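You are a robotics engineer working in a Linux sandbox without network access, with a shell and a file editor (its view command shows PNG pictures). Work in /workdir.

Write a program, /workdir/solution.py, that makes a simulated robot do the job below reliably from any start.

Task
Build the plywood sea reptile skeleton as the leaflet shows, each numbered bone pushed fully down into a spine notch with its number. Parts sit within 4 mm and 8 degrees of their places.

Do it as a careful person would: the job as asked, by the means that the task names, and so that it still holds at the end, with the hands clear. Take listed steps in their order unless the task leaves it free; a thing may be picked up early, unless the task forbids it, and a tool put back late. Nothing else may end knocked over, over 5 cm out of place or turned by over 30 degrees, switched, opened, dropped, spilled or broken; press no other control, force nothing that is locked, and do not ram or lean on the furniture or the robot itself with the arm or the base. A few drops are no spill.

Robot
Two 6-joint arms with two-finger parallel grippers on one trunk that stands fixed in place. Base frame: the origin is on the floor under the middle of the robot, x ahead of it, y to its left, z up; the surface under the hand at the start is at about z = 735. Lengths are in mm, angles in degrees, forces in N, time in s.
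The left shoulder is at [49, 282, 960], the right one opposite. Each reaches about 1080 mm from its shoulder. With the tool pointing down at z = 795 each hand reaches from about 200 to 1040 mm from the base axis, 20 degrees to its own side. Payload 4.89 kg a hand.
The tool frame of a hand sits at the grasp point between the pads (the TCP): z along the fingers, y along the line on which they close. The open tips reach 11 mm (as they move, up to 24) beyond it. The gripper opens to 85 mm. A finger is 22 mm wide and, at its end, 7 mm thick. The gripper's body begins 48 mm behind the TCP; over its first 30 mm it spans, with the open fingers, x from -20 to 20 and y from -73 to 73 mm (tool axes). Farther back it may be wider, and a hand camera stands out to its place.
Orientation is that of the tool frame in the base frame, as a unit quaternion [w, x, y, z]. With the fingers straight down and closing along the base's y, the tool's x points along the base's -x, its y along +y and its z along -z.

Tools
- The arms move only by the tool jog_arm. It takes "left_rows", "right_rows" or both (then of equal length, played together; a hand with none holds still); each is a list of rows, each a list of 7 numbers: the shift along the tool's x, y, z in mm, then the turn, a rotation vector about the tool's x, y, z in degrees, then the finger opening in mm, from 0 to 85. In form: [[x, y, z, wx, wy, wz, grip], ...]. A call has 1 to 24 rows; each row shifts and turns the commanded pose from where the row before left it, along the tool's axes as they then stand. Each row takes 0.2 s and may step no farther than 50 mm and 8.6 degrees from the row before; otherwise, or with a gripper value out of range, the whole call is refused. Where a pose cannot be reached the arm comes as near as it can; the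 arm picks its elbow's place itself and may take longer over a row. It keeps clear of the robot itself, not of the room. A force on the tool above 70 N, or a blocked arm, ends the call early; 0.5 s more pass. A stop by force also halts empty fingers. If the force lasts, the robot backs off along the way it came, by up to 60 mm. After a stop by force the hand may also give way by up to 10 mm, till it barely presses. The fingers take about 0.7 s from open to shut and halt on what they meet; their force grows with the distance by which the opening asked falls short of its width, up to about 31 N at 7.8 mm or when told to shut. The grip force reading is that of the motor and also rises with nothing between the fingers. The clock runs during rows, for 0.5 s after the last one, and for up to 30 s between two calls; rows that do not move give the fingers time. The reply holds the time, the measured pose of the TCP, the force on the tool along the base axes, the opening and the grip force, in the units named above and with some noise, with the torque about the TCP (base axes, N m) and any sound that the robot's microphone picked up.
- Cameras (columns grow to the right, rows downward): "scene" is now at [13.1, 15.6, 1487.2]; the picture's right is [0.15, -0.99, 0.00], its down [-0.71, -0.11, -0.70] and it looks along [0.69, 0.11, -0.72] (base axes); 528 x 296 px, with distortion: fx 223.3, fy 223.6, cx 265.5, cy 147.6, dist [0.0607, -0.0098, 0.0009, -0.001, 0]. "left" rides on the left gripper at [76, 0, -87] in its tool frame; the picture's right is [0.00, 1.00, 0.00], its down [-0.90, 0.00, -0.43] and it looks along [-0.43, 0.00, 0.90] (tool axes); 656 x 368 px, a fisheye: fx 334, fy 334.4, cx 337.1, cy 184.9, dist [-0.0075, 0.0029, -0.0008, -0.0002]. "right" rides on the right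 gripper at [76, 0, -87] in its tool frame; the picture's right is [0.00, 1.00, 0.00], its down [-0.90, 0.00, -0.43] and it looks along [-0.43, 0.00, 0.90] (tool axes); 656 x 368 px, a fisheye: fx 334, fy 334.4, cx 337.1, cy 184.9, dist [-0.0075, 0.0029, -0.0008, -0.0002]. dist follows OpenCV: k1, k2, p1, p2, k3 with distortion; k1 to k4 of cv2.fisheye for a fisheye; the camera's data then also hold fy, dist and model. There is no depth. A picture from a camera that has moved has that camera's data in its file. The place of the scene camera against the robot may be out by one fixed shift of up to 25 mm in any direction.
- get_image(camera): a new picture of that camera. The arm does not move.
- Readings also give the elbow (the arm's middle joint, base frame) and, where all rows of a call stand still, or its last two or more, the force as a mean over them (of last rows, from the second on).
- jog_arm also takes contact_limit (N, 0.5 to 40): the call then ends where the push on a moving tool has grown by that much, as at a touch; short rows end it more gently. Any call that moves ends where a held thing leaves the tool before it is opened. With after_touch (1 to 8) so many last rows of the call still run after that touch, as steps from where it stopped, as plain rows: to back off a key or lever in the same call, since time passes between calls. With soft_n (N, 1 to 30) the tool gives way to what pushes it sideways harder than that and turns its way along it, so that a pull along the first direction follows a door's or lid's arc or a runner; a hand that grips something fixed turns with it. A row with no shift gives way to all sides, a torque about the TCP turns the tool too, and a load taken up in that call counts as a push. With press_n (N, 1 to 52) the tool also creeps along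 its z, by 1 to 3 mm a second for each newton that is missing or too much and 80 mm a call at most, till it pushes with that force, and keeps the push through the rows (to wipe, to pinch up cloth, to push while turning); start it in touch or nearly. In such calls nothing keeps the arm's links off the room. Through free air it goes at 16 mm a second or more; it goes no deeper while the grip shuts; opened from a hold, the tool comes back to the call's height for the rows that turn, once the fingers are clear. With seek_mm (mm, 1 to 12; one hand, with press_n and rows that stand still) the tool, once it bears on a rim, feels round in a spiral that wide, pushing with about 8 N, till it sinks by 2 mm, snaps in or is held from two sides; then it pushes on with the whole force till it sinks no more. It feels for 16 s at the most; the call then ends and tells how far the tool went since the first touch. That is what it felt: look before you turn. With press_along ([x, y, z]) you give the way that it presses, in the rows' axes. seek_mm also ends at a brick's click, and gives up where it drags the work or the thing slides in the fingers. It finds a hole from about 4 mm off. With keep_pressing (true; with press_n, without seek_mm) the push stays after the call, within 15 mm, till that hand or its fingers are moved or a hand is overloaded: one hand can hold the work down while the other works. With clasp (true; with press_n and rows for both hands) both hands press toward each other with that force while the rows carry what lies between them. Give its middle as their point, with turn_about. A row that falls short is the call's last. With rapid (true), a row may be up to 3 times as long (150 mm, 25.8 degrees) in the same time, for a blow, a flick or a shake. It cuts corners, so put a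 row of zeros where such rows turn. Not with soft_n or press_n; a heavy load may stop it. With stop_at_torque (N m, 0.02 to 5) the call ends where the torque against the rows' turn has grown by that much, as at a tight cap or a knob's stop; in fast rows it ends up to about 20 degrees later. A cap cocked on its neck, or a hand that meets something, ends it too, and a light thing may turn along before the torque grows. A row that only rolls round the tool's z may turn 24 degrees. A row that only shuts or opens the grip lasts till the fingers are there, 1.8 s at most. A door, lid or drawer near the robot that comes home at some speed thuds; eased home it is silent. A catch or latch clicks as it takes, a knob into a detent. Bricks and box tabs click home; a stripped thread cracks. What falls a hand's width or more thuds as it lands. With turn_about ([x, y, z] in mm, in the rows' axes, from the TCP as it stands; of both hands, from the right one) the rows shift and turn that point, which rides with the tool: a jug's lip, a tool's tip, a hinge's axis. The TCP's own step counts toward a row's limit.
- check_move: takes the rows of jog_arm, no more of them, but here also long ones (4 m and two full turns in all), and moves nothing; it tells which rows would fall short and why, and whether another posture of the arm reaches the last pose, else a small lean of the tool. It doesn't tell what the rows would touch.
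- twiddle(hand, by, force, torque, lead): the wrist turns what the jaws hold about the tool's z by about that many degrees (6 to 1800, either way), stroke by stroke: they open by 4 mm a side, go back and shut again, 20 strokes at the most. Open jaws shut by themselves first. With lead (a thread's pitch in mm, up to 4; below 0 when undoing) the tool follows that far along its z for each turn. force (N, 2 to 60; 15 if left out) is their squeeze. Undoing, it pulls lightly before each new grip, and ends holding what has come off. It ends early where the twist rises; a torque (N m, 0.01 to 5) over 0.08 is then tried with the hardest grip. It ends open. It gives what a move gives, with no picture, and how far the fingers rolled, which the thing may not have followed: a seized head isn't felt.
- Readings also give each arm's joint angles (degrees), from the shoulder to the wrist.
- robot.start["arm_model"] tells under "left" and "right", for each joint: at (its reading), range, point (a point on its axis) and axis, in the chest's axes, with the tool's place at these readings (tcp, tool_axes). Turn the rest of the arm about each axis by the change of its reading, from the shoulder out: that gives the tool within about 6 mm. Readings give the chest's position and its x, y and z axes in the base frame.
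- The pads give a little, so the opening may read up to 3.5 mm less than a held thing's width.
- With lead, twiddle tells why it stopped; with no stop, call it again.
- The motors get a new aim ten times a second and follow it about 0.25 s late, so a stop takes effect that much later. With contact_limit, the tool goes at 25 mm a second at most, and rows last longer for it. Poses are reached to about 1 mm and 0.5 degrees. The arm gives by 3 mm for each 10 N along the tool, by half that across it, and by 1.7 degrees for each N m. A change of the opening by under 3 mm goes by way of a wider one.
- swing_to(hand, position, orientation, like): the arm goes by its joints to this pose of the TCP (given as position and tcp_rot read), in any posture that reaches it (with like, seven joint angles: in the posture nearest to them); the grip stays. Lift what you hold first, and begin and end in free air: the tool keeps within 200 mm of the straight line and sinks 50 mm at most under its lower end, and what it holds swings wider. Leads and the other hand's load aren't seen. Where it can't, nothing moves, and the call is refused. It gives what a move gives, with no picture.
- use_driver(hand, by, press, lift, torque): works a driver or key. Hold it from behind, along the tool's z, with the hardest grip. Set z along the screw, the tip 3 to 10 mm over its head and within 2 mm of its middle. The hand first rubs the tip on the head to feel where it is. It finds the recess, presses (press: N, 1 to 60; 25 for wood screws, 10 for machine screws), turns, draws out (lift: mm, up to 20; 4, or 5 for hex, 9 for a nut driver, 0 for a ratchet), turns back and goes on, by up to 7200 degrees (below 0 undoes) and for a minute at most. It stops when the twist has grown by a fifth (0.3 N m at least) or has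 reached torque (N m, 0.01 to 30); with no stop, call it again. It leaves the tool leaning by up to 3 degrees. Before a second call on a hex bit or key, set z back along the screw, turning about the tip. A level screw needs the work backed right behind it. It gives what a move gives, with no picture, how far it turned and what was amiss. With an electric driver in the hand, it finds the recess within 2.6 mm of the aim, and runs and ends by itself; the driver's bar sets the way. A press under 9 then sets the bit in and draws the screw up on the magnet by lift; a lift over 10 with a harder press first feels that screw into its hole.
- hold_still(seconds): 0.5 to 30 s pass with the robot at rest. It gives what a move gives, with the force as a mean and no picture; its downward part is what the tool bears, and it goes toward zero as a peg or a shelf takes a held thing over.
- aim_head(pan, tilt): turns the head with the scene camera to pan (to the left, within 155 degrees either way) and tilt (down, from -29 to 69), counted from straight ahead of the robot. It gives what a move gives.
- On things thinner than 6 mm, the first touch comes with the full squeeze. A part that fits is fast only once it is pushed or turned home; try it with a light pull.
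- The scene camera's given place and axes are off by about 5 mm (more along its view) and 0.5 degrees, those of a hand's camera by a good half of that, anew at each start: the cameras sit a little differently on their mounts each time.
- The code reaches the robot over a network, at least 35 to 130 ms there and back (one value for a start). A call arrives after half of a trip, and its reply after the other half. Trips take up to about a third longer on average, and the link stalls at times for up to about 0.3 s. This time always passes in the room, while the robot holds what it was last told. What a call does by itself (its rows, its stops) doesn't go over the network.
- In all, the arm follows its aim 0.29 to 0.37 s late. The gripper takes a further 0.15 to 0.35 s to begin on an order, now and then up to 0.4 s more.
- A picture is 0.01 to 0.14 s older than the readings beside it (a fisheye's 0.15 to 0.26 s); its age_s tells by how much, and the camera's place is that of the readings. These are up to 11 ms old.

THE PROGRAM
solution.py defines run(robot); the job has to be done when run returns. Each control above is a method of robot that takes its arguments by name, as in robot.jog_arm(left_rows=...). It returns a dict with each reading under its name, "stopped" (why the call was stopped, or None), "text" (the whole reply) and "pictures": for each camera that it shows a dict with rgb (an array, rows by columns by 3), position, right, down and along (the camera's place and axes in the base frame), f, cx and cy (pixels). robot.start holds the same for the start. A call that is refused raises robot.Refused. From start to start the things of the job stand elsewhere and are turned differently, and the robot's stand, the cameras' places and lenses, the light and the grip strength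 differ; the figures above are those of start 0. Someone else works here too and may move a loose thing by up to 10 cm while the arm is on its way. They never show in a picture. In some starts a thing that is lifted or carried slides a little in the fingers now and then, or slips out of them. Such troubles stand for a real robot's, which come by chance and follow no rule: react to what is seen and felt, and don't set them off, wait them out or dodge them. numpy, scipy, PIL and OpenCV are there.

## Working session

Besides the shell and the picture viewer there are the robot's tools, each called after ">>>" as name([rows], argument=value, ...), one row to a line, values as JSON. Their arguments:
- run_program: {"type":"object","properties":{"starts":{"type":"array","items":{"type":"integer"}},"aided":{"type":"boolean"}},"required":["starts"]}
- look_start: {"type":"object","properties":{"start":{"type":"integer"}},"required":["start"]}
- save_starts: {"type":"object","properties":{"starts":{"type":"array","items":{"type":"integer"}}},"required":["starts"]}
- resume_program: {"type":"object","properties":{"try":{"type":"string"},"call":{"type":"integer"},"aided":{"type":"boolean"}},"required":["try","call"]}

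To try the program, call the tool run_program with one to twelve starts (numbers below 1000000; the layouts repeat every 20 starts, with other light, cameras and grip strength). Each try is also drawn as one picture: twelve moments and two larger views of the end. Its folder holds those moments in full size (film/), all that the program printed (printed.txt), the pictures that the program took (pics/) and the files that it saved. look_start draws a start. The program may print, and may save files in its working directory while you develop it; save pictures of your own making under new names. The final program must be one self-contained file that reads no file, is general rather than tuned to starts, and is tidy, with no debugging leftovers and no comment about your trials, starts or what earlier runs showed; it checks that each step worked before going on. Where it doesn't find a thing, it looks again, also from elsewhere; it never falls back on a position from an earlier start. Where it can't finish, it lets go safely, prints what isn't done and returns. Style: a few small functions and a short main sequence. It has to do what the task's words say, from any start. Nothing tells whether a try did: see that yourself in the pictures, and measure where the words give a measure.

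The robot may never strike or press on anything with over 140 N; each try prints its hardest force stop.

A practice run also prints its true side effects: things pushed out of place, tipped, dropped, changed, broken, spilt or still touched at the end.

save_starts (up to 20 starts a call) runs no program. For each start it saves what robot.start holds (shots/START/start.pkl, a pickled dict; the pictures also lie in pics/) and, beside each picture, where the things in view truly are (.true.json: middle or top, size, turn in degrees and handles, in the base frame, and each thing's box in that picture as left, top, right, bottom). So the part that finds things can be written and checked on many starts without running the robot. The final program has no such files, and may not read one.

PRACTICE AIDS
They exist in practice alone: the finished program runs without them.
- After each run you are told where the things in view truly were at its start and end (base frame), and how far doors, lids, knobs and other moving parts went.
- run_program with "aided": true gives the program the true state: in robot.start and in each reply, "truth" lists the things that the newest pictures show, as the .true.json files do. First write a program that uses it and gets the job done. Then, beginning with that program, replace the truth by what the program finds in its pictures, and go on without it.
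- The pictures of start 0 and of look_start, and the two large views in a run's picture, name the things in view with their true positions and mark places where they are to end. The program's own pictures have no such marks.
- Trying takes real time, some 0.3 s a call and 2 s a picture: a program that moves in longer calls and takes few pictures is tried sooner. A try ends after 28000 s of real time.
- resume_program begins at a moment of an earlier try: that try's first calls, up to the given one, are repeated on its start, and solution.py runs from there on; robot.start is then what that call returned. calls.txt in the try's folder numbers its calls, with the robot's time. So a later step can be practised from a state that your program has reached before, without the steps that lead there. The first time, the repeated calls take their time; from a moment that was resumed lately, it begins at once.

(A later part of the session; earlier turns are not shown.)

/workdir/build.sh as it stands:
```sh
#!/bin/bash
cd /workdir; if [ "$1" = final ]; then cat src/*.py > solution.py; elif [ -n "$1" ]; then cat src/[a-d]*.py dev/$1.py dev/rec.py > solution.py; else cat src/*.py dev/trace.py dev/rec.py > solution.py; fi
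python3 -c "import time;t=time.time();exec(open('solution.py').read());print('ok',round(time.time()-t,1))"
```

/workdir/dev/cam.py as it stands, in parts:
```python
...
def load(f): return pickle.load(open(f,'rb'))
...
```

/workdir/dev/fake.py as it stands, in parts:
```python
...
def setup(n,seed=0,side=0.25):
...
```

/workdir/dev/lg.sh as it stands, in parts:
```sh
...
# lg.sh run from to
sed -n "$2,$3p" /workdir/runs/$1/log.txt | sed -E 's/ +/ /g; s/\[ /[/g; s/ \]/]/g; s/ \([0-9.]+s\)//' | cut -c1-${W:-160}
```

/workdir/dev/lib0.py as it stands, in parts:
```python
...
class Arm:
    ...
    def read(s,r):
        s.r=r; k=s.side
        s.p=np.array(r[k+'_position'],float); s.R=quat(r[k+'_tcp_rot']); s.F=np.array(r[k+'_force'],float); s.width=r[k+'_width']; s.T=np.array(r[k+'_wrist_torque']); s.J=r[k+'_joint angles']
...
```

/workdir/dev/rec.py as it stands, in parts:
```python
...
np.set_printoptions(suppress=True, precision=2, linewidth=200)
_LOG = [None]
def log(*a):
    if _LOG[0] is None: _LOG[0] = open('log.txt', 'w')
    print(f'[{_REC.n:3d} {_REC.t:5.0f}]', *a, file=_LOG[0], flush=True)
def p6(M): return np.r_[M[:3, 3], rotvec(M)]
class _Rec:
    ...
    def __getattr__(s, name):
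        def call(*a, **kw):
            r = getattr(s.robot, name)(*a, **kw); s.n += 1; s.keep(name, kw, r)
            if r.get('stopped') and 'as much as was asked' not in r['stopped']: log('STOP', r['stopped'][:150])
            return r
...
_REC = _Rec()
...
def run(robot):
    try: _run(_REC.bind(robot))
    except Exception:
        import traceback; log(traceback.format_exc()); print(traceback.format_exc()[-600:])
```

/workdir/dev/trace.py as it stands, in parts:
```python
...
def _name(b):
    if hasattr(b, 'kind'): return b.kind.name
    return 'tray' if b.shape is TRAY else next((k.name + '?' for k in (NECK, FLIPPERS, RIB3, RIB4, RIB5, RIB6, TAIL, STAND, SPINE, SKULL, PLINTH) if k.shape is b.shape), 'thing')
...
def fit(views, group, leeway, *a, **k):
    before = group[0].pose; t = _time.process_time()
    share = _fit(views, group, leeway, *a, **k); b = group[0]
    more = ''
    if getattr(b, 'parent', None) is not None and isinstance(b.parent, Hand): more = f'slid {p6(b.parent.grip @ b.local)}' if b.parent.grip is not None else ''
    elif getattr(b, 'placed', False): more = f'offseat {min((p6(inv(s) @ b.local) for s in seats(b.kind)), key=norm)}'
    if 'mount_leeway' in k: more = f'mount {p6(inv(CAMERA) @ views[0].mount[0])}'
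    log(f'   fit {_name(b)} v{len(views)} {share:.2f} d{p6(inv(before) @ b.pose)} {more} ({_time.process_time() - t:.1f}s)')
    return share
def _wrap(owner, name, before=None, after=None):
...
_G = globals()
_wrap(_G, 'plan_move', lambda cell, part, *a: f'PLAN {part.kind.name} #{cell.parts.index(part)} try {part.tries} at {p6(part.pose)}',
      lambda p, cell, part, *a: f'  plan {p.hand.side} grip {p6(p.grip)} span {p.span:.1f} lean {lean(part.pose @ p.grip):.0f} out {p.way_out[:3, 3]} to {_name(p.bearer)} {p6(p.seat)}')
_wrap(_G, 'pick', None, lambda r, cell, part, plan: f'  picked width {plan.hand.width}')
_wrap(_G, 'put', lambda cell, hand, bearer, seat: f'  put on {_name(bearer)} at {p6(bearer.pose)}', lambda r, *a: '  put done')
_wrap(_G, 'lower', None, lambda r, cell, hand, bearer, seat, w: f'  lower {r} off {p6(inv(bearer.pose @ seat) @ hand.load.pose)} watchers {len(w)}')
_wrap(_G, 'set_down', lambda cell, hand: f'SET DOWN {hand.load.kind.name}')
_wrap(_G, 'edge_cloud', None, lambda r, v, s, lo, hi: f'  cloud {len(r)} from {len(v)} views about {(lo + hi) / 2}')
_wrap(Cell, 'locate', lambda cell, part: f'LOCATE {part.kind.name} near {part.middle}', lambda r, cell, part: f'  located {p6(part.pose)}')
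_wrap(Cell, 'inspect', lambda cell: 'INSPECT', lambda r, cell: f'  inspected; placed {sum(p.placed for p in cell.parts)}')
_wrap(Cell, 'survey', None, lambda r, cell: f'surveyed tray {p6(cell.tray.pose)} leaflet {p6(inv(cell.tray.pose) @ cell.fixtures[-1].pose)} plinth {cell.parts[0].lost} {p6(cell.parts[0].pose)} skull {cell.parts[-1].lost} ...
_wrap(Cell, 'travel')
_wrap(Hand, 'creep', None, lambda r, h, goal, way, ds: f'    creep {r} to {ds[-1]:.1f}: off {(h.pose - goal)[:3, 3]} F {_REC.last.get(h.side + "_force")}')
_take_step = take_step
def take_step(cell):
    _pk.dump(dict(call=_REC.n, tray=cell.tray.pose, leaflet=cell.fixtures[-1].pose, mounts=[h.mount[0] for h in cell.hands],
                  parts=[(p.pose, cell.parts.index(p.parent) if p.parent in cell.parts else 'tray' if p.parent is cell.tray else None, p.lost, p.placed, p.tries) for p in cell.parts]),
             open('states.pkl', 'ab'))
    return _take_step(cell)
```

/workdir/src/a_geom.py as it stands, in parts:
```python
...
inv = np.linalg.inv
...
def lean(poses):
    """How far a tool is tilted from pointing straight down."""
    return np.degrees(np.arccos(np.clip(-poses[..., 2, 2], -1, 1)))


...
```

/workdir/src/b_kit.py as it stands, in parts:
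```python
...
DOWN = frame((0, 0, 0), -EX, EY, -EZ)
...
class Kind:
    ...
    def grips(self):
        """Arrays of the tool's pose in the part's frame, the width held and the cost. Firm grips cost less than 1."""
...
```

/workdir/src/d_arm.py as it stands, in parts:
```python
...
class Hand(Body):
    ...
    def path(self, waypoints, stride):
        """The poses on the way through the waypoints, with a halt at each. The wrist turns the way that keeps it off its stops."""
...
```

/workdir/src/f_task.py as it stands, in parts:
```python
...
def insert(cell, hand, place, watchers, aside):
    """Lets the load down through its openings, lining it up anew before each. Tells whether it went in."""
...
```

```bash
cd /workdir; python3 - <<'E'
p='dev/trace.py'; s=open(p).read()
a=s.index("_wrap(_G, 'plan_move'"); b=s.index("_take_step = take_step")
s=s[:a]+'''_wrap(_G, 'plan_move', lambda cell, part, *a: f'PLAN {part.kind.name} #{cell.parts.index(part)} try {part.tries} at {p6(part.pose)}',
      lambda r, cell, part, *a: f'  plan {r[0].hand.side} grip {p6(r[0].grip)} span {r[0].span:.1f} lean {lean(part.pose @ r[0].grip):.0f}/{lean(r[2].seat @ r[0].grip):.0f} out {r[1][:3, 3]} to {_name(r[2].bearer)} {p6(r[2].seat)}')
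_wrap(_G, 'pick', None, lambda r, cell, part, hold, lift: f'  picked width {hold.hand.width}')
_wrap(_G, 'put', lambda cell, hand, place: f'  put on {_name(place.bearer)} at {p6(place.bearer.pose)}', lambda r, *a: '  put done')
_wrap(_G, 'insert', None, lambda r, cell, hand, place, w, aside: f'  insert {r} aside {aside} off {p6(inv(place.bearer.pose @ place.seat) @ hand.load.pose)} watchers {len(w)}')
_wrap(_G, 'set_down', lambda cell, hand: f'SET DOWN {hand.load.kind.name}')
_wrap(_G, 'straighten', lambda cell: f'STRAIGHTEN {p6(cell.spine.local)}')
_wrap(_G, 'edge_cloud', None, lambda r, v, s, lo, hi: f'  cloud {len(r)} from {len(v)} views about {(lo + hi) / 2}')
_wrap(Cell, 'locate', lambda cell, part: f'LOCATE {part.kind.name} near {part.middle}', lambda r, cell, part: f'  located {p6(part.pose)}')
_wrap(Cell, 'inspect', lambda cell: 'INSPECT', lambda r, cell: f'  inspected; placed {sum(p.placed for p in cell.parts)}')
_wrap(Cell, 'survey', None, lambda r, cell: f'surveyed tray {p6(cell.tray.pose)} leaflet {p6(inv(cell.tray.pose) @ cell.fixtures[-1].pose)} plinth {cell.parts[0].lost} {p6(cell.parts[0].pose)} skull {cell.parts[-1].lost} {p6(cell.parts[-1].pose)}')
_wrap(Cell, 'travel')
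_wrap(Hand, 'creep', None, lambda r, h, goal, way, ds: f'    creep {r} to {ds[-1]:.1f}: off {(h.pose - goal)[:3, 3]} F {_REC.last.get(h.side + "_force")}')
'''+s[b:]
s=s.replace("lost, p.placed, p.tries) for","lost, p.placed, p.tries) for")
open(p,'w').write(s)
p='dev/rec.py'; s=open(p).read()
s=s.replace('''            r = getattr(s.robot, name)''','''            if s.t > _LIMIT or _time.time() - _T0 > _REAL: raise _Abort()
            r = getattr(s.robot, name)''')
s=s.replace("_LOG = [None]","_LOG = [None]; _LIMIT = 1600; _REAL = 4200; _T0 = _time.time()\nclass _Abort(BaseException): pass")
s=s.replace('''    except Exception:
        import traceback; log(traceback.format_exc()); print(traceback.format_exc()[-600:])''','''    except _Abort: print('ABORTED by the dev time limit')
    except Exception:
        import traceback; log(traceback.format_exc()); print(traceback.format_exc()[-600:])
    import resource
    log('END real', round(_time.time() - _T0), 'cpu', round(_time.process_time()), 'rss MB', resource.getrusage(resource.RUSAGE_SELF).ru_maxrss // 1024)''')
open(p,'w').write(s)
E
./build.sh
cat > /tmp/t.py <<'E'
import sys; sys.path.insert(0,'/workdir/dev')
import os; os.chdir('/tmp')
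import fake, vis
from fake import *
G=vis.__dict__
rb=setup(3)
for f in ('trace','rec'): exec(compile(open(f'/workdir/dev/{f}.py').read(),f,'exec'),G)
G['run'](rb)
E
./py /tmp/t.py; tail -5 /tmp/log.txt; rm /tmp/states.pkl
```

```text
ok 0.8
orkdir/src/f_task.py", line 330, in run
    cell.survey()
    ~~~~~~~~~~~^^
  File "trace", line 22, in g
    if 'left_position' in r and i>lo-4: L.note(r); R.note(r)
             ^^^^^^^^^^
  File "/workdir/src/e_cell.py", line 134, in survey
    if fit(own, self.stack(self.tray), (3, 3, 2, 0.1, 0.1, 0.4), self.scene(), mount_leeway=(3, 3, 4, 0.3, 0.3, 0.3)) < SURE:
       ~~~^^^^^^^^^^^^^^^^^^^^^^^^^^^^^^^^^^^^^^^^^^^^^^^^^^^^^^^^^^^^^^^^^^^^^^^^^^^^^^^^^^^^^^^^^^^^^^^^^^^^^^^^^^^
  File "trace", line 14, in fit
    class Fake:
    
AttributeError: 'NoneType' object has no attribute 'mount'

    class Fake:
    
AttributeError: 'NoneType' object has no attribute 'mount'

[ 29    38] END real 1 cpu 2 rss MB 131
rm: cannot remove '/tmp/states.pkl': No such file or directory
```

```bash
cd /workdir; sed -i "s/if 'mount_leeway' in k: more/if 'mount_leeway' in k and views[0]: more/" dev/trace.py; ./build.sh; ./py /tmp/t.py; tail -25 /tmp/log.txt | cut -c1-200; rm /tmp/states.pkl
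```

```text
ok 0.8
The skeleton is built.
[516   630]    fit spine v2 0.70 d[0. 0. 0. 0. 0. 0.] offseat [0. 0. 0. 0. 0. 0.] (0.0s)
[516   630]    fit skull v2 0.70 d[0. 0. 0. 0. 0. 0.] offseat [0. 0. 0. 0. 0. 0.] (0.0s)
[516   630]   put done (0.9s)
[516   630] INSPECT
[530   649]    fit plinth v6 0.70 d[0. 0. 0. 0. 0. 0.] offseat [0. 0. 0. 0. 0. 0.] (0.0s)
[530   649]    fit stand v6 0.70 d[ 0.  0.  0.  0.  0. -0.] offseat [0. 0. 0. 0. 0. 0.] (0.0s)
[530   649]    fit stand v6 0.70 d[ 0.  0.  0.  0.  0. -0.] offseat [0. 0. 0. 0. 0. 0.] (0.0s)
[530   649]    fit spine v6 0.70 d[0. 0. 0. 0. 0. 0.] offseat [0. 0. 0. 0. 0. 0.] (0.0s)
[530   649]    fit rib 5 v6 0.70 d[-0.  0.  0.  0.  0. -0.] offseat [0. 0. 0. 0. 0. 0.] (0.0s)
[530   649]    fit rib 5 v6 0.70 d[-0.  0.  0.  0.  0. -0.] offseat [0. 0. 0. 0. 0. 0.] (0.0s)
[530   649]    fit rib 6 v6 0.70 d[-0.  0.  0.  0.  0. -0.] offseat [0. 0. 0. 0. 0. 0.] (0.0s)
[530   649]    fit rib 3 v6 0.70 d[ 0.  0.  0.  0.  0. -0.] offseat [0. 0. 0. 0. 0. 0.] (0.0s)
[530   649]    fit rib 3 v6 0.70 d[ 0.  0.  0.  0.  0. -0.] offseat [0. 0. 0. 0. 0. 0.] (0.0s)
[530   649]    fit rib 4 v6 0.70 d[ 0. -0.  0.  0.  0. -0.] offseat [0. 0. 0. 0. 0. 0.] (0.0s)
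[530   649]    fit rib 4 v6 0.70 d[-0.  0.  0.  0.  0. -0.] offseat [0. 0. 0. 0. 0. 0.] (0.0s)
[530   649]    fit flipper pair v6 0.70 d[ 0.  0.  0.  0.  0. -0.] offseat [0. 0. 0. 0. 0. 0.] (0.0s)
[530   649]    fit flipper pair v6 0.70 d[ 0.  0.  0.  0.  0. -0.] offseat [0. 0. 0. 0. 0. 0.] (0.0s)
[530   649]    fit tail bone v6 0.70 d[-0.  0.  0.  0.  0. -0.] offseat [0. 0. 0. 0. 0. 0.] (0.0s)
[530   649]    fit tail bone v6 0.70 d[ 0. -0.  0.  0.  0. -0.] offseat [0. 0. 0. 0. 0. 0.] (0.0s)
[530   649]    fit neck bone v6 0.70 d[-0. -0.  0.  0.  0. -0.] offseat [0. 0. 0. 0. 0. 0.] (0.0s)
[530   649]    fit neck bone v6 0.70 d[ 0.  0.  0.  0.  0. -0.] offseat [0. 0. 0. 0. 0. 0.] (0.0s)
[530   649]    fit neck bone v6 0.70 d[ 0.  0.  0.  0.  0. -0.] offseat [0. 0. 0. 0. 0. 0.] (0.0s)
[530   649]    fit skull v6 0.70 d[0. 0. 0. 0. 0. 0.] offseat [0. 0. 0. 0. 0. 0.] (0.0s)
[530   649]   inspected; placed 19 (0.5s)
[531   652] END real 27 cpu 29 rss MB 395
```

>>> run_program(starts=[3,11,17,16,1,27,9,34], aided=true)

```text
start 3: the program ran to its end; ended at 1111 s after 829 calls; force stops 0; side effects: none; picture: runs/015_start3/film.png
truly, at the start (base frame, mm): dark plinth middle [618.0, -9.0, 756.0], turned -127.0 degrees; forked stand middle [744.0, 261.0, 795.0], turned -90.0 degrees; forked stand middle [743.0, 346.0, 795.0], turned -90.0 degrees; long spine middle [746.0, -33.0, 788.0], turned -90.0 degrees; neck bone middle [498.0, -341.0, 765.0], turned -90.0 degrees; neck bone middle [493.0, 344.0, 765.0], turned -90.0 degrees; neck bone middle [554.0, 249.0, 765.0], turned -90.0 degrees; flipper pair middle [678.0, 300.0, 778.0], turned -90.0 degrees; flipper pair middle [613.0, 300.0, 778.0], turned -90.0 degrees; smallest rib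 middle [559.0, -431.0, 775.0], turned -90.0 degrees; smallest rib middle [553.0, 344.0, 775.0], turned -90.0 degrees; small rib middle [623.0, -330.0, 779.0], turned -90.0 degrees; small rib middle [689.0, -425.0, 779.0], turned -90.0 degrees; large rib middle [624.0, -425.0, 784.0], turned -90.0 degrees; large rib middle [748.0, -319.0, 784.0], turned -90.0 degrees; largest rib middle [688.0, -315.0, 788.0], turned -90.0 degrees
truly, at the end (base frame, mm): dark plinth middle [534.0, -42.0, 756.0], turned -90.0 degrees; forked stand middle [534.0, -97.0, 808.0], turned -180.0 degrees; forked stand middle [534.0, 13.0, 808.0], turned -180.0 degrees; long spine middle [534.0, -36.0, 888.0], turned -90.0 degrees; neck bone middle [534.0, 122.0, 906.0], turned 0.0 degrees; neck bone middle [534.0, 74.0, 885.0], turned -179.0 degrees; neck bone middle [534.0, 98.0, 896.0], turned -180.0 degrees; flipper pair middle [535.0, -132.0, 859.0], turned -180.0 degrees; flipper pair middle [534.0, 48.0, 865.0], turned 180.0 degrees; smallest rib middle [534.0, 24.0, 865.0], turned 0.0 degrees; smallest rib middle [535.0, -108.0, 864.0], turned -180.0 degrees; small rib middle [535.0, 2.0, 862.0], turned 0.0 degrees; small rib middle [535.0, -86.0, 861.0], turned 0.0 degrees; large rib middle [534.0, -64.0, 858.0], turned 0.0 degrees; large rib middle [534.0, -20.0, 858.0], turned 0.0 degrees; largest rib middle [535.0, -41.0, 854.0], turned 0.0 degrees
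The skeleton is built.

start 11: the program ran to its end; ended at 1464 s after 1031 calls; force stops 0; side effects: none; picture: runs/015_start11/film.png
truly, at the start (base frame, mm): dark plinth middle [535.0, 116.0, 756.0], turned -141.0 degrees; forked stand middle [741.0, 319.0, 795.0], turned -90.0 degrees; forked stand middle [741.0, 404.0, 795.0], turned -90.0 degrees; long spine middle [741.0, 25.0, 788.0], turned -90.0 degrees; neck bone middle [491.0, -280.0, 765.0], turned -90.0 degrees; neck bone middle [491.0, 405.0, 765.0], turned -90.0 degrees; neck bone middle [551.0, 310.0, 765.0], turned -90.0 degrees; flipper pair middle [676.0, 359.0, 778.0], turned -90.0 degrees; flipper pair middle [611.0, 360.0, 778.0], turned -90.0 degrees; smallest rib middle [551.0, -370.0, 775.0], turned -90.0 degrees; smallest rib middle [551.0, 405.0, 775.0], turned -90.0 degrees; small rib middle [616.0, -270.0, 779.0], turned -90.0 degrees; small rib middle [681.0, -366.0, 779.0], turned -90.0 degrees; large rib middle [616.0, -365.0, 784.0], turned -90.0 degrees; large rib middle [741.0, -261.0, 784.0], turned -90.0 degrees; largest rib middle [681.0, -256.0, 788.0], turned -90.0 degrees
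truly, at the end (base frame, mm): dark plinth middle [528.0, 19.0, 756.0], turned -90.0 degrees; forked stand middle [527.0, 74.0, 808.0], turned -180.0 degrees; forked stand middle [528.0, -36.0, 808.0], turned 180.0 degrees; long spine middle [528.0, 25.0, 888.0], turned -90.0 degrees; neck bone middle [528.0, 183.0, 906.0], turned 0.0 degrees; neck bone middle [527.0, 135.0, 885.0], turned -180.0 degrees; neck bone middle [527.0, 159.0, 896.0], turned 179.0 degrees; flipper pair middle [528.0, -71.0, 859.0], turned -180.0 degrees; flipper pair middle [528.0, 109.0, 865.0], turned 180.0 degrees; smallest rib middle [527.0, 85.0, 865.0], turned 0.0 degrees; smallest rib middle [528.0, -47.0, 864.0], turned -180.0 degrees; small rib middle [528.0, 63.0, 862.0], turned 0.0 degrees; small rib middle [527.0, -25.0, 861.0], turned 0.0 degrees; large rib middle [527.0, -3.0, 858.0], turned 0.0 degrees; large rib middle [527.0, 41.0, 858.0], turned 0.0 degrees; largest rib middle [528.0, 19.0, 854.0], turned 0.0 degrees
Trouble: the rib 5 slipped out of the right hand
Trouble: the rib 5 slipped out of the right hand
Trouble: the left hand finds no clear way
Trouble: the left hand finds no clear way
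Trouble: the left hand finds no clear way
Trouble: the left hand finds no clear way
Trouble: the left hand finds no clear way
Trouble: the left hand finds no clear way
Trouble: the left hand finds no clear way
Trouble: the left hand finds no clear way
Trouble: the left hand finds no clear way
Not in place: skull

start 17: the program ran to its end; ended at 1234 s after 939 calls; force stops 0; side effects: none; picture: runs/015_start17/film.png
truly, at the start (base frame, mm): dark plinth middle [466.0, 147.0, 756.0], turned 175.0 degrees; forked stand middle [722.0, 279.0, 795.0], turned -88.0 degrees; forked stand middle [719.0, 364.0, 795.0], turned -88.0 degrees; long spine middle [731.0, -15.0, 788.0], turned -88.0 degrees; neck bone middle [491.0, -329.0, 765.0], turned -88.0 degrees; neck bone middle [469.0, 356.0, 765.0], turned -88.0 degrees; neck bone middle [532.0, 263.0, 765.0], turned -88.0 degrees; flipper pair middle [656.0, 316.0, 778.0], turned -88.0 degrees; flipper pair middle [591.0, 314.0, 778.0], turned -88.0 degrees; smallest rib middle [554.0, -417.0, 775.0], turned -88.0 degrees; smallest rib middle [529.0, 358.0, 775.0], turned -88.0 degrees; small rib middle [615.0, -315.0, 779.0], turned -88.0 degrees; small rib middle [683.0, -408.0, 779.0], turned -88.0 degrees; large rib middle [618.0, -410.0, 784.0], turned -88.0 degrees; large rib middle [740.0, -301.0, 784.0], turned -88.0 degrees; largest rib middle [680.0, -298.0, 788.0], turned -88.0 degrees
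truly, at the end (base frame, mm): dark plinth middle [518.0, -27.0, 756.0], turned -89.0 degrees; forked stand middle [517.0, 28.0, 808.0], turned -179.0 degrees; forked stand middle [519.0, -82.0, 808.0], turned -179.0 degrees; long spine middle [518.0, -21.0, 888.0], turned -89.0 degrees; neck bone middle [515.0, 137.0, 906.0], turned 1.0 degrees; neck bone middle [516.0, 89.0, 885.0], turned -179.0 degrees; neck bone middle [515.0, 113.0, 896.0], turned -179.0 degrees; flipper pair middle [520.0, -117.0, 859.0], turned -179.0 degrees; flipper pair middle [516.0, 63.0, 865.0], turned -179.0 degrees; smallest rib middle [517.0, 39.0, 865.0], turned 1.0 degrees; smallest rib middle [520.0, -93.0, 864.0], turned -179.0 degrees; small rib middle [517.0, 17.0, 862.0], turned 1.0 degrees; small rib middle [519.0, -71.0, 861.0], turned 1.0 degrees; large rib middle [519.0, -49.0, 858.0], turned 1.0 degrees; large rib middle [518.0, -5.0, 858.0], turned 2.0 degrees; largest rib middle [518.0, -27.0, 854.0], turned 1.0 degrees
The skeleton is built.

start 16: the program ran to its end; ended at 1601 s after 1220 calls; force stops 0; side effects: sk skull is still touched; picture: runs/015_start16/film.png
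truly, at the start (base frame, mm): dark plinth middle [411.0, -12.0, 754.0], turned -5.0 degrees; forked stand middle [720.0, 335.0, 795.0], turned -87.0 degrees; forked stand middle [715.0, 420.0, 795.0], turned -87.0 degrees; long spine middle [735.0, 41.0, 788.0], turned -87.0 degrees; neck bone middle [501.0, -277.0, 765.0], turned -87.0 degrees; neck bone middle [466.0, 407.0, 765.0], turned -87.0 degrees; neck bone middle [531.0, 315.0, 765.0], turned -87.0 degrees; flipper pair middle [653.0, 372.0, 778.0], turned -87.0 degrees; flipper pair middle [588.0, 368.0, 778.0], turned -87.0 degrees; smallest rib middle [565.0, -364.0, 775.0], turned -87.0 degrees; smallest rib middle [526.0, 410.0, 775.0], turned -87.0 degrees; small rib middle [625.0, -261.0, 779.0], turned -87.0 degrees; small rib middle [695.0, -352.0, 779.0], turned -87.0 degrees; large rib middle [630.0, -355.0, 784.0], turned -87.0 degrees; large rib middle [749.0, -244.0, 784.0], turned -87.0 degrees; largest rib middle [689.0, -242.0, 788.0], turned -87.0 degrees
truly, at the end (base frame, mm): dark plinth middle [524.0, 23.0, 756.0], turned 93.0 degrees; forked stand middle [521.0, 78.0, 808.0], turned -177.0 degrees; forked stand middle [526.0, -32.0, 808.0], turned -177.0 degrees; long spine middle [523.0, 29.0, 888.0], turned -87.0 degrees; neck bone middle [515.0, 187.0, 906.0], turned 3.0 degrees; neck bone middle [517.0, 139.0, 885.0], turned -178.0 degrees; neck bone middle [516.0, 163.0, 896.0], turned -176.0 degrees; flipper pair middle [528.0, -67.0, 859.0], turned -177.0 degrees; flipper pair middle [519.0, 113.0, 865.0], turned -177.0 degrees; smallest rib middle [520.0, 89.0, 865.0], turned 3.0 degrees; smallest rib middle [526.0, -43.0, 864.0], turned -177.0 degrees; small rib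 middle [521.0, 67.0, 862.0], turned 3.0 degrees; small rib middle [526.0, -21.0, 861.0], turned 3.0 degrees; large rib middle [524.0, 1.0, 858.0], turned 3.0 degrees; large rib middle [522.0, 45.0, 858.0], turned 3.0 degrees; largest rib middle [523.0, 23.0, 854.0], turned 3.0 degrees
Trouble: the skull does not go in
ABORTED by the dev time limit

start 1: the program ran to its end; ended at 1085 s after 846 calls; force stops 0; side effects: none; picture: runs/015_start1/film.png
truly, at the start (base frame, mm): dark plinth middle [411.0, 48.0, 753.0], turned 1.0 degrees; forked stand middle [755.0, 374.0, 795.0], turned -90.0 degrees; forked stand middle [755.0, 459.0, 795.0], turned -90.0 degrees; long spine middle [753.0, 80.0, 788.0], turned -90.0 degrees; neck bone middle [502.0, -225.0, 765.0], turned -90.0 degrees; neck bone middle [505.0, 460.0, 765.0], turned -90.0 degrees; neck bone middle [564.0, 365.0, 765.0], turned -90.0 degrees; flipper pair middle [690.0, 414.0, 778.0], turned -90.0 degrees; flipper pair middle [625.0, 414.0, 778.0], turned -90.0 degrees; smallest rib middle [562.0, -315.0, 775.0], turned -90.0 degrees; smallest rib middle [565.0, 460.0, 775.0], turned -90.0 degrees; small rib middle [627.0, -216.0, 779.0], turned -90.0 degrees; small rib middle [692.0, -311.0, 779.0], turned -90.0 degrees; large rib middle [627.0, -311.0, 784.0], turned -90.0 degrees; large rib middle [752.0, -206.0, 784.0], turned -90.0 degrees; largest rib middle [692.0, -201.0, 788.0], turned -90.0 degrees
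truly, at the end (base frame, mm): dark plinth middle [541.0, 75.0, 756.0], turned 90.0 degrees; forked stand middle [541.0, 130.0, 808.0], turned 180.0 degrees; forked stand middle [541.0, 20.0, 808.0], turned 180.0 degrees; long spine middle [541.0, 81.0, 888.0], turned -90.0 degrees; neck bone middle [543.0, 239.0, 906.0], turned 0.0 degrees; neck bone middle [542.0, 191.0, 885.0], turned 179.0 degrees; neck bone middle [542.0, 215.0, 896.0], turned 179.0 degrees; flipper pair middle [541.0, -15.0, 859.0], turned 179.0 degrees; flipper pair middle [542.0, 165.0, 865.0], turned 180.0 degrees; smallest rib middle [542.0, 141.0, 865.0], turned 0.0 degrees; smallest rib middle [541.0, 9.0, 864.0], turned -180.0 degrees; small rib middle [541.0, 119.0, 862.0], turned 0.0 degrees; small rib middle [541.0, 31.0, 861.0], turned -1.0 degrees; large rib middle [541.0, 53.0, 858.0], turned 0.0 degrees; large rib middle [541.0, 97.0, 858.0], turned 0.0 degrees; largest rib middle [541.0, 75.0, 854.0], turned 0.0 degrees
The skeleton is built.

start 27: the program ran to its end; ended at 1190 s after 858 calls; force stops 0; side effects: none; picture: runs/015_start27/film.png
truly, at the start (base frame, mm): dark plinth middle [438.0, -74.0, 753.0], turned 71.0 degrees; forked stand middle [781.0, 226.0, 795.0], turned -89.0 degrees; forked stand middle [780.0, 311.0, 795.0], turned -89.0 degrees; long spine middle [785.0, -68.0, 788.0], turned -89.0 degrees; neck bone middle [539.0, -377.0, 765.0], turned -89.0 degrees; neck bone middle [530.0, 308.0, 765.0], turned -89.0 degrees; neck bone middle [591.0, 214.0, 765.0], turned -89.0 degrees; flipper pair middle [716.0, 266.0, 778.0], turned -89.0 degrees; flipper pair middle [651.0, 265.0, 778.0], turned -89.0 degrees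; smallest rib middle [601.0, -466.0, 775.0], turned -89.0 degrees; smallest rib middle [590.0, 309.0, 775.0], turned -89.0 degrees; small rib middle [664.0, -365.0, 779.0], turned -89.0 degrees; small rib middle [731.0, -459.0, 779.0], turned -89.0 degrees; large rib middle [666.0, -460.0, 784.0], turned -89.0 degrees; large rib middle [789.0, -353.0, 784.0], turned -89.0 degrees; largest rib middle [729.0, -349.0, 788.0], turned -89.0 degrees
truly, at the end (base frame, mm): dark plinth middle [573.0, -76.0, 756.0], turned 91.0 degrees; forked stand middle [573.0, -131.0, 808.0], turned -179.0 degrees; forked stand middle [572.0, -21.0, 808.0], turned -179.0 degrees; long spine middle [572.0, -70.0, 888.0], turned -89.0 degrees; neck bone middle [570.0, 88.0, 906.0], turned 1.0 degrees; neck bone middle [571.0, 40.0, 885.0], turned -179.0 degrees; neck bone middle [570.0, 64.0, 896.0], turned -179.0 degrees; flipper pair middle [574.0, -166.0, 859.0], turned -179.0 degrees; flipper pair middle [571.0, 14.0, 865.0], turned -179.0 degrees; smallest rib middle [572.0, -10.0, 865.0], turned 1.0 degrees; smallest rib middle [574.0, -142.0, 864.0], turned -179.0 degrees; small rib middle [572.0, -32.0, 862.0], turned 1.0 degrees; small rib middle [573.0, -120.0, 861.0], turned 1.0 degrees; large rib middle [573.0, -98.0, 858.0], turned 1.0 degrees; large rib middle [572.0, -54.0, 858.0], turned 1.0 degrees; largest rib middle [573.0, -76.0, 854.0], turned 1.0 degrees
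Trouble: the skull slipped out of the left hand
The skeleton is built.

start 9: the program ran to its end; ended at 1602 s after 1106 calls; force stops 0; side effects: none; picture: runs/015_start9/film.png
truly, at the start (base frame, mm): dark plinth middle [455.0, -13.0, 756.0], turned 68.0 degrees; forked stand middle [715.0, 421.0, 795.0], turned -88.0 degrees; forked stand middle [712.0, 506.0, 795.0], turned -88.0 degrees; long spine middle [726.0, 127.0, 788.0], turned -88.0 degrees; neck bone middle [487.0, -187.0, 765.0], turned -88.0 degrees; neck bone middle [462.0, 497.0, 765.0], turned -88.0 degrees; neck bone middle [526.0, 404.0, 765.0], turned -88.0 degrees; flipper pair middle [649.0, 459.0, 778.0], turned -88.0 degrees; flipper pair middle [584.0, 456.0, 778.0], turned -88.0 degrees; smallest rib middle [551.0, -275.0, 775.0], turned -88.0 degrees; smallest rib middle [522.0, 499.0, 775.0], turned -88.0 degrees; small rib middle [612.0, -173.0, 779.0], turned -88.0 degrees; small rib middle [680.0, -265.0, 779.0], turned -88.0 degrees; large rib middle [615.0, -268.0, 784.0], turned -88.0 degrees; large rib middle [736.0, -158.0, 784.0], turned -88.0 degrees; largest rib middle [676.0, -156.0, 788.0], turned -88.0 degrees
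truly, at the end (base frame, mm): dark plinth middle [516.0, 114.0, 756.0], turned 93.0 degrees; forked stand middle [623.0, 55.0, 746.0], turned -175.0 degrees; forked stand middle [622.0, 170.0, 746.0], turned 94.0 degrees; long spine middle [618.0, 125.0, 792.0], turned -91.0 degrees; neck bone middle [622.0, 283.0, 810.0], turned -1.0 degrees; neck bone middle [620.0, 219.0, 793.0], turned -179.0 degrees; neck bone middle [620.0, 235.0, 789.0], turned 179.0 degrees; flipper pair middle [616.0, 27.0, 776.0], turned -178.0 degrees; flipper pair middle [619.0, 214.0, 785.0], turned -179.0 degrees; smallest rib middle [618.0, 209.0, 775.0], turned -1.0 degrees; smallest rib middle [616.0, 54.0, 775.0], turned 179.0 degrees; small rib middle [618.0, 183.0, 779.0], turned 1.0 degrees; small rib middle [616.0, 84.0, 776.0], turned 0.0 degrees; large rib middle [617.0, 130.0, 774.0], turned -2.0 degrees; large rib middle [618.0, 159.0, 776.0], turned 0.0 degrees; largest rib middle [618.0, 145.0, 776.0], turned -2.0 degrees
Trouble: the spine is not where it was
Trouble: the spine is not where it was
ABORTED by the dev time limit

start 34: the program ran to its end; ended at 1630 s after 1129 calls; force stops 1, the hardest at 78 N; side effects: none; picture: runs/015_start34/film.png
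truly, at the start (base frame, mm): dark plinth middle [604.0, 236.0, 756.0], turned -156.0 degrees; forked stand middle [749.0, 402.0, 795.0], turned -89.0 degrees; forked stand middle [748.0, 487.0, 795.0], turned -89.0 degrees; long spine middle [752.0, 108.0, 788.0], turned -89.0 degrees; neck bone middle [506.0, -201.0, 765.0], turned -89.0 degrees; neck bone middle [498.0, 484.0, 765.0], turned -89.0 degrees; neck bone middle [559.0, 390.0, 765.0], turned -89.0 degrees; flipper pair middle [683.0, 441.0, 778.0], turned -89.0 degrees; flipper pair middle [618.0, 440.0, 778.0], turned -89.0 degrees; smallest rib middle [567.0, -290.0, 775.0], turned -89.0 degrees; smallest rib middle [558.0, 485.0, 775.0], turned -89.0 degrees; small rib middle [631.0, -190.0, 779.0], turned -89.0 degrees; small rib middle [697.0, -284.0, 779.0], turned -89.0 degrees; large rib middle [632.0, -285.0, 784.0], turned -89.0 degrees; large rib middle [756.0, -178.0, 784.0], turned -89.0 degrees; largest rib middle [696.0, -174.0, 788.0], turned -89.0 degrees
truly, at the end (base frame, mm): dark plinth middle [560.0, 101.0, 756.0], turned -84.0 degrees; forked stand middle [596.0, 143.0, 762.0], turned -59.0 degrees; forked stand middle [630.0, 42.0, 760.0], turned -108.0 degrees; long spine middle [673.0, 156.0, 814.0], turned -92.0 degrees; neck bone middle [679.0, 310.0, 774.0], turned -2.0 degrees; neck bone middle [676.0, 258.0, 772.0], turned 177.0 degrees; neck bone middle [678.0, 284.0, 773.0], turned 177.0 degrees; flipper pair middle [668.0, 57.0, 820.0], turned 177.0 degrees; flipper pair middle [676.0, 243.0, 771.0], turned 176.0 degrees; smallest rib middle [689.0, 187.0, 746.0], turned -128.0 degrees; smallest rib middle [669.0, 80.0, 817.0], turned 177.0 degrees; small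 rib middle [674.0, 201.0, 775.0], turned 0.0 degrees; small rib middle [669.0, 100.0, 806.0], turned -3.0 degrees; large rib middle [670.0, 120.0, 795.0], turned -3.0 degrees; large rib middle [673.0, 195.0, 777.0], turned -1.0 degrees; largest rib middle [672.0, 156.0, 781.0], turned -2.0 degrees
Trouble: the spine is not where it was
Trouble: the skull is nowhere to be seen
ABORTED by the dev time limit
```

```bash
cd /workdir; awk 'NR%8==1' /tmp/mem.log; for s in 3 11 17 16 1 27 9 34; do echo == $s; grep -E "TROUBLE|INSPECT|STRAIGHTEN|LOCATE|SET DOWN|STOP|END|insert False|PLAN skull" runs/015_start$s/log.txt | sed -E 's/ +/ /g; s/\[ /[/g' | cut -c1-120 | head -40; done
```

```text
03:33:23 Mem: 3984 347 3580 13 290 3637 0.72 0.51 0.30 4/124 1918 1
03:41:24 Mem: 3984 3556 310 13 353 428 2.69 4.24 2.28 1/163 2054 17
03:49:25 Mem: 3984 3587 257 13 376 397 0.72 1.66 1.78 3/162 2111 17
03:57:25 Mem: 3984 3625 241 13 355 359 0.67 0.98 1.40 3/163 2169 17
04:05:25 Mem: 3984 2748 1063 13 410 1236 0.72 0.90 1.18 1/156 2237 15
04:13:26 Mem: 3984 1644 2253 13 326 2340 1.68 1.42 1.31 2/138 2331 7
== 3
[80 126] PLAN skull #18 try 1 at [546.91 -210.98 743.71 0.14 0.92 -49.85]
[746 998] PLAN skull #18 try 2 at [664.94 -112.67 744.33 -0.55 0.72 45.3 ]
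[776 1041] insert False aside 0 off [-0.03 -0.09 14.11 1.14 -2.13 0.13] watchers 2 (1.0s)
[788 1052] insert False aside 0 off [-0.24 0.39 14.02 -0.22 -1.21 -0.08] watchers 2 (0.8s)
[808 1069] INSPECT
[829 1111] END real 1792 cpu 182 rss MB 540
== 11
[267 370] STOP stopped in row 11 (right hand): the held thing left the tool; the commanded pose is now the measured one
[267 370] TROUBLE in travel : the rib 5 slipped out of the right hand
[269 373] INSPECT
[288 395] LOCATE rib 5 near [566.41 -66.31 942.94]
[389 564] STOP stopped in row 6 (right hand): the held thing left the tool; the commanded pose is now the measured one
[389 564] TROUBLE in travel : the rib 5 slipped out of the right hand
[391 568] INSPECT
[410 590] LOCATE rib 5 near [664.76 19.68 764.21]
[886 1229] PLAN skull #18 try 1 at [454.67 -279.96 741.37 68.03 -70.67 -69.47]
[888 1237] TROUBLE in travel : the left hand finds no clear way
[888 1237] PLAN skull #18 try 2 at [454.67 -279.96 741.37 68.03 -70.67 -69.47]
[888 1237] TROUBLE in travel : the left hand finds no clear way
[888 1237] PLAN skull #18 try 3 at [454.67 -279.96 741.37 68.03 -70.67 -69.47]
[888 1237] TROUBLE in travel : the left hand finds no clear way
[888 1237] PLAN skull #18 try 4 at [454.67 -279.96 741.37 68.03 -70.67 -69.47]
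[888 1237] TROUBLE in travel : the left hand finds no clear way
[888 1237] PLAN skull #18 try 5 at [454.67 -279.96 741.37 68.03 -70.67 -69.47]
[888 1237] TROUBLE in travel : the left hand finds no clear way
[1009 1419] PLAN skull #18 try 6 at [454.67 -279.96 741.37 68.03 -70.67 -69.47]
[1011 1426] TROUBLE in travel : the left hand finds no clear way
[1011 1426] PLAN skull #18 try 7 at [454.67 -279.96 741.37 68.03 -70.67 -69.47]
[1011 1426] TROUBLE in travel : the left hand finds no clear way
[1011 1426] PLAN skull #18 try 8 at [454.67 -279.96 741.37 68.03 -70.67 -69.47]
[1011 1426] TROUBLE in travel : the left hand finds no clear way
[1011 1426] PLAN skull #18 try 9 at [454.67 -279.96 741.37 68.03 -70.67 -69.47]
[1011 1426] TROUBLE in travel : the left hand finds no clear way
[1011 1426] INSPECT
[1031 1464] END real 2274 cpu 338 rss MB 541
== 17
[80 121] PLAN skull #18 try 1 at [443.9 -58.77 741.32 65.13 -74.88 -74.57]
[737 1017] PLAN skull #18 try 2 at [667.2 -23.83 743.66 1.17 -0.28 -178.09]
[765 1059] insert False aside 0 off [-1.01 0.27 13.51 0.8 -1.33 -0.35] watchers 2 (1.1s)
[777 1070] insert False aside 0 off [0.28 -0.31 13.61 0.31 -1.08 0.59] watchers 2 (0.9s)
[789 1080] insert False aside 0.4 off [-0.01 0.37 13.54 0.2 -1.45 -0.23] watchers 2 (1.1s)
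[801 1091] insert False aside -0.4 off [-0.39 -0.34 13.99 0.12 -1.65 -0.37] watchers 2 (0.9s)
[818 1106] insert False aside 0 off [0.11 -0.04 13.81 -0.25 -1.25 0.24] watchers 2 (1.2s)
[830 1117] insert False aside 0.8 off [0.06 0.88 13.55 -0.36 -0.79 0.19] watchers 2 (0.8s)
[841 1126] insert False aside -0.8 off [0.08 -0.81 14.01 0.11 -1.77 -0.16] watchers 2 (1.0s)
[853 1137] insert False aside 0.4 off [0.24 0.83 13.47 -0.22 -0.41 -0.36] watchers 2 (0.9s)
[870 1152] insert False aside -0.4 off [0.44 -0.24 13.82 0.37 -1.93 0.23] watchers 2 (0.9s)
[882 1163] insert False aside 1.2 off [0.13 1.42 13.59 -0.09 -1.13 0.09] watchers 2 (1.1s)
[898 1177] insert False aside -1.2 off [0.29 -1.21 14.11 0.16 -1.88 -0.1 ] watchers 2 (1.1s)
[918 1195] INSPECT
[939 1234] END real 2026 cpu 191 rss MB 541
== 16
[709 918] PLAN skull #18 try 1 at [716.56 -250.92 743.74 -0.67 0.34 83.28]
[738 957] PLAN skull #18 try 2 at [639.02 226.43 744.22 -0.57 0.87 2.95]
[769 1005] insert False aside 0 off [-0.13 0.66 13.82 -0.16 -0.81 -0.17] watchers 2 (0.5s)
[782 1014] insert False aside 0 off [0.5 -0.11 13.86 -0.76 -1.67 0.3 ] watchers 2 (0.9s)
[795 1024] insert False aside 0.4 off [-1.79 0.84 13.74 0.13 -1.08 0.1 ] watchers 2 (0.7s)
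[809 1034] insert False aside -0.4 off [0.2 -1.07 13.8 1.04 -2.07 -0.16] watchers 2 (0.7s)
[822 1044] insert False aside 0 off [0.75 0.42 14.04 -0.49 -1.39 -0.03] watchers 2 (0.5s)
[833 1052] insert False aside 0.8 off [-0.09 0.86 13.78 0.25 -1.71 0.1 ] watchers 2 (0.8s)
[846 1062] insert False aside -0.8 off [-0.46 -1.04 13.47 1.15 -1.3 -0.14] watchers 2 (0.5s)
[858 1070] insert False aside 0.4 off [-0.48 1.33 13.87 -0.34 -1.12 -0.1 ] watchers 2 (0.7s)
[875 1083] insert False aside -0.4 off [-0.72 0.4 13.84 0.63 -1.65 0.08] watchers 2 (0.5s)
[886 1091] insert False aside 1.2 off [-0.29 1.55 13.6 -0.09 -1.47 -0.05] watchers 2 (0.6s)
[897 1098] insert False aside -1.2 off [-0.37 -1. 13.74 -0.43 -2.2 -0.28] watchers 2 (0.7s)
[908 1106] insert False aside 0 off [0.41 -0.26 13.82 -0.32 -1.13 -0.19] watchers 2 (0.5s)
[909 1108] TROUBLE in put : the skull does not go in
[909 1108] SET DOWN skull
[925 1129] INSPECT
[945 1156] STRAIGHTEN [2.96 0.42 102.13 1.48 -0.37 -179.86]
[958 1187] INSPECT
[977 1207] STRAIGHTEN [2.96 0.41 102.11 1.47 -0.4 -179.86]
[990 1236] INSPECT
[1009 1256] STRAIGHTEN [2.96 0.4 102.09 1.48 -0.44 -179.85]
[1022 1284] INSPECT
[1041 1304] STRAIGHTEN [2.95 0.39 102.08 1.47 -0.45 -179.85]
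[1054 1335] INSPECT
[1073 1354] STRAIGHTEN [2.96 0.38 102.06 1.47 -0.5 -179.84]
[1086 1386] INSPECT
[1105 1406] STRAIGHTEN [2.96 0.35 102.04 1.47 -0.59 -179.84]
[1118 1437] INSPECT
[1137 1457] STRAIGHTEN [2.96 0.35 102.03 1.47 -0.59 -179.84]
[1150 1489] INSPECT
[1169 1509] STRAIGHTEN [2.96 0.33 102.02 1.47 -0.62 -179.84]
[1182 1540] INSPECT
[1201 1560] PLAN skull #18 try 3 at [639. 225.04 744.13 -0.35 0.68 2.63]
[1220 1601] END real 2523 cpu 290 rss MB 542
== 1
[696 923] PLAN skull #18 try 1 at [861.83 -230.59 735.08 1.96 1.59 83.88]
[723 961] insert False aside 0 off [0.4 0.34 14.11 -0.83 -1.83 0.2 ] watchers 2 (1.2s)
[735 971] insert False aside 0 off [-0.27 -1.09 14.24 0.31 -1.8 -0.41] watchers 2 (1.0s)
[747 981] insert False aside 0.4 off [-0.03 0.5 14.13 -0.42 -1.84 -0.2 ] watchers 2 (0.9s)
[759 990] insert False aside -0.4 off [0.03 -0.48 14.31 -0.13 -1.77 0.11] watchers 2 (1.1s)
[772 1001] insert False aside 0 off [0.02 -0.42 14.06 0.34 -1.6 -0.08] watchers 2 (1.2s)
[783 1011] insert False aside 0.8 off [-0.02 1.19 14.34 -0.21 -1.42 0.19] watchers 2 (1.1s)
[794 1020] insert False aside -0.8 off [0.08 -0.67 14.13 0.14 -1.49 0.23] watchers 2 (1.2s)
[806 1030] insert False aside 0.4 off [-0.09 1.17 14.22 -0.16 -1.47 0.27] watchers 2 (1.2s)
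[826 1047] INSPECT
[846 1085] END real 1836 cpu 179 rss MB 537
== 27
[724 970] PLAN skull #18 try 1 at [918.98 -321.42 734.47 -1.74 0.84 -18.19]
[755 1018] PLAN skull #18 try 2 at [697.6 120.73 742.79 -0.59 -0.19 1.47]
[770 1045] STOP stopped in row 12 (left hand): the held thing left the tool; the commanded pose is now the measured one
[770 1045] TROUBLE in travel : the skull slipped out of the left hand
[772 1048] LOCATE skull near [696.12 131.18 807.29]
[802 1087] PLAN skull #18 try 3 at [691.83 120.3 743.73 -1.12 0.59 25.31]
[838 1151] INSPECT
[858 1190] END real 1885 cpu 201 rss MB 511
== 9
[717 924] PLAN skull #18 try 1 at [713.38 -374.54 734.05 0.5 6.3 157.13]
[746 962] PLAN skull #18 try 2 at [655.82 191.57 743.68 1.42 0.48 -133.29]
[775 1008] insert False aside 0 off [0.59 0.2 13.59 0.06 -0.7 0.11] watchers 2 (0.7s)
[792 1022] INSPECT
[812 1047] PLAN skull #18 try 3 at [507.06 312.18 922.08 -4.18 6.83 92.6 ]
[830 1087] TROUBLE in put : the spine is not where it was
[830 1087] SET DOWN skull
[834 1101] TROUBLE in travel : the left hand finds no clear way
[837 1107] STOP stopped in row 1 (left hand): the held thing left the tool; the commanded pose is now the measured one
[837 1107] INSPECT
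[856 1131] LOCATE plinth near [515.38 113.54 755.33]
[889 1171] LOCATE skull near [646.38 317.37 780.14]
[919 1236] PLAN skull #18 try 4 at [636.42 313.22 770.62 -0.92 44.82 1.65]
[937 1285] TROUBLE in put : the spine is not where it was
[937 1285] SET DOWN skull
[942 1302] TROUBLE in travel : the left hand finds no clear way
[945 1307] INSPECT
[964 1329] LOCATE plinth near [516.48 113.34 755.69]
[997 1368] LOCATE skull near [592.88 147.07 781.12]
[1106 1602] END real 2549 cpu 414 rss MB 629
== 34
[80 115] PLAN skull #18 try 1 at [403.17 9.43 734.28 -0.65 1.67 119.73]
[735 934] PLAN skull #18 try 2 at [688. 101.11 744.1 0.59 -1.14 -179.45]
[762 974] insert False aside 0 off [-0.59 0.02 13.52 0.26 -0.77 -0.22] watchers 2 (1.0s)
[776 985] insert False aside 0 off [0.37 0.33 13.74 -0.26 -1.3 0.14] watchers 2 (1.0s)
[794 999] INSPECT
[814 1024] PLAN skull #18 try 3 at [539.35 298.23 922.62 -4.08 6.22 91.55]
[832 1062] TROUBLE in put : the spine is not where it was
[832 1062] SET DOWN skull
[836 1077] STOP stopped in row 1 (left hand): the force on the tool passed its limit at 78 N (the readings are from afte
[836 1077] TROUBLE in travel : the left hand finds no clear way
[839 1081] INSPECT
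[858 1103] LOCATE plinth near [541.49 99.41 755.94]
[891 1142] LOCATE skull near [678.61 297.48 785.93]
[1025 1406] TROUBLE in locate : the skull is nowhere to be seen
[1025 1406] LOCATE skull near [678.61 297.48 785.93]
[1129 1630] END real 2589 cpu 438 rss MB 611
```

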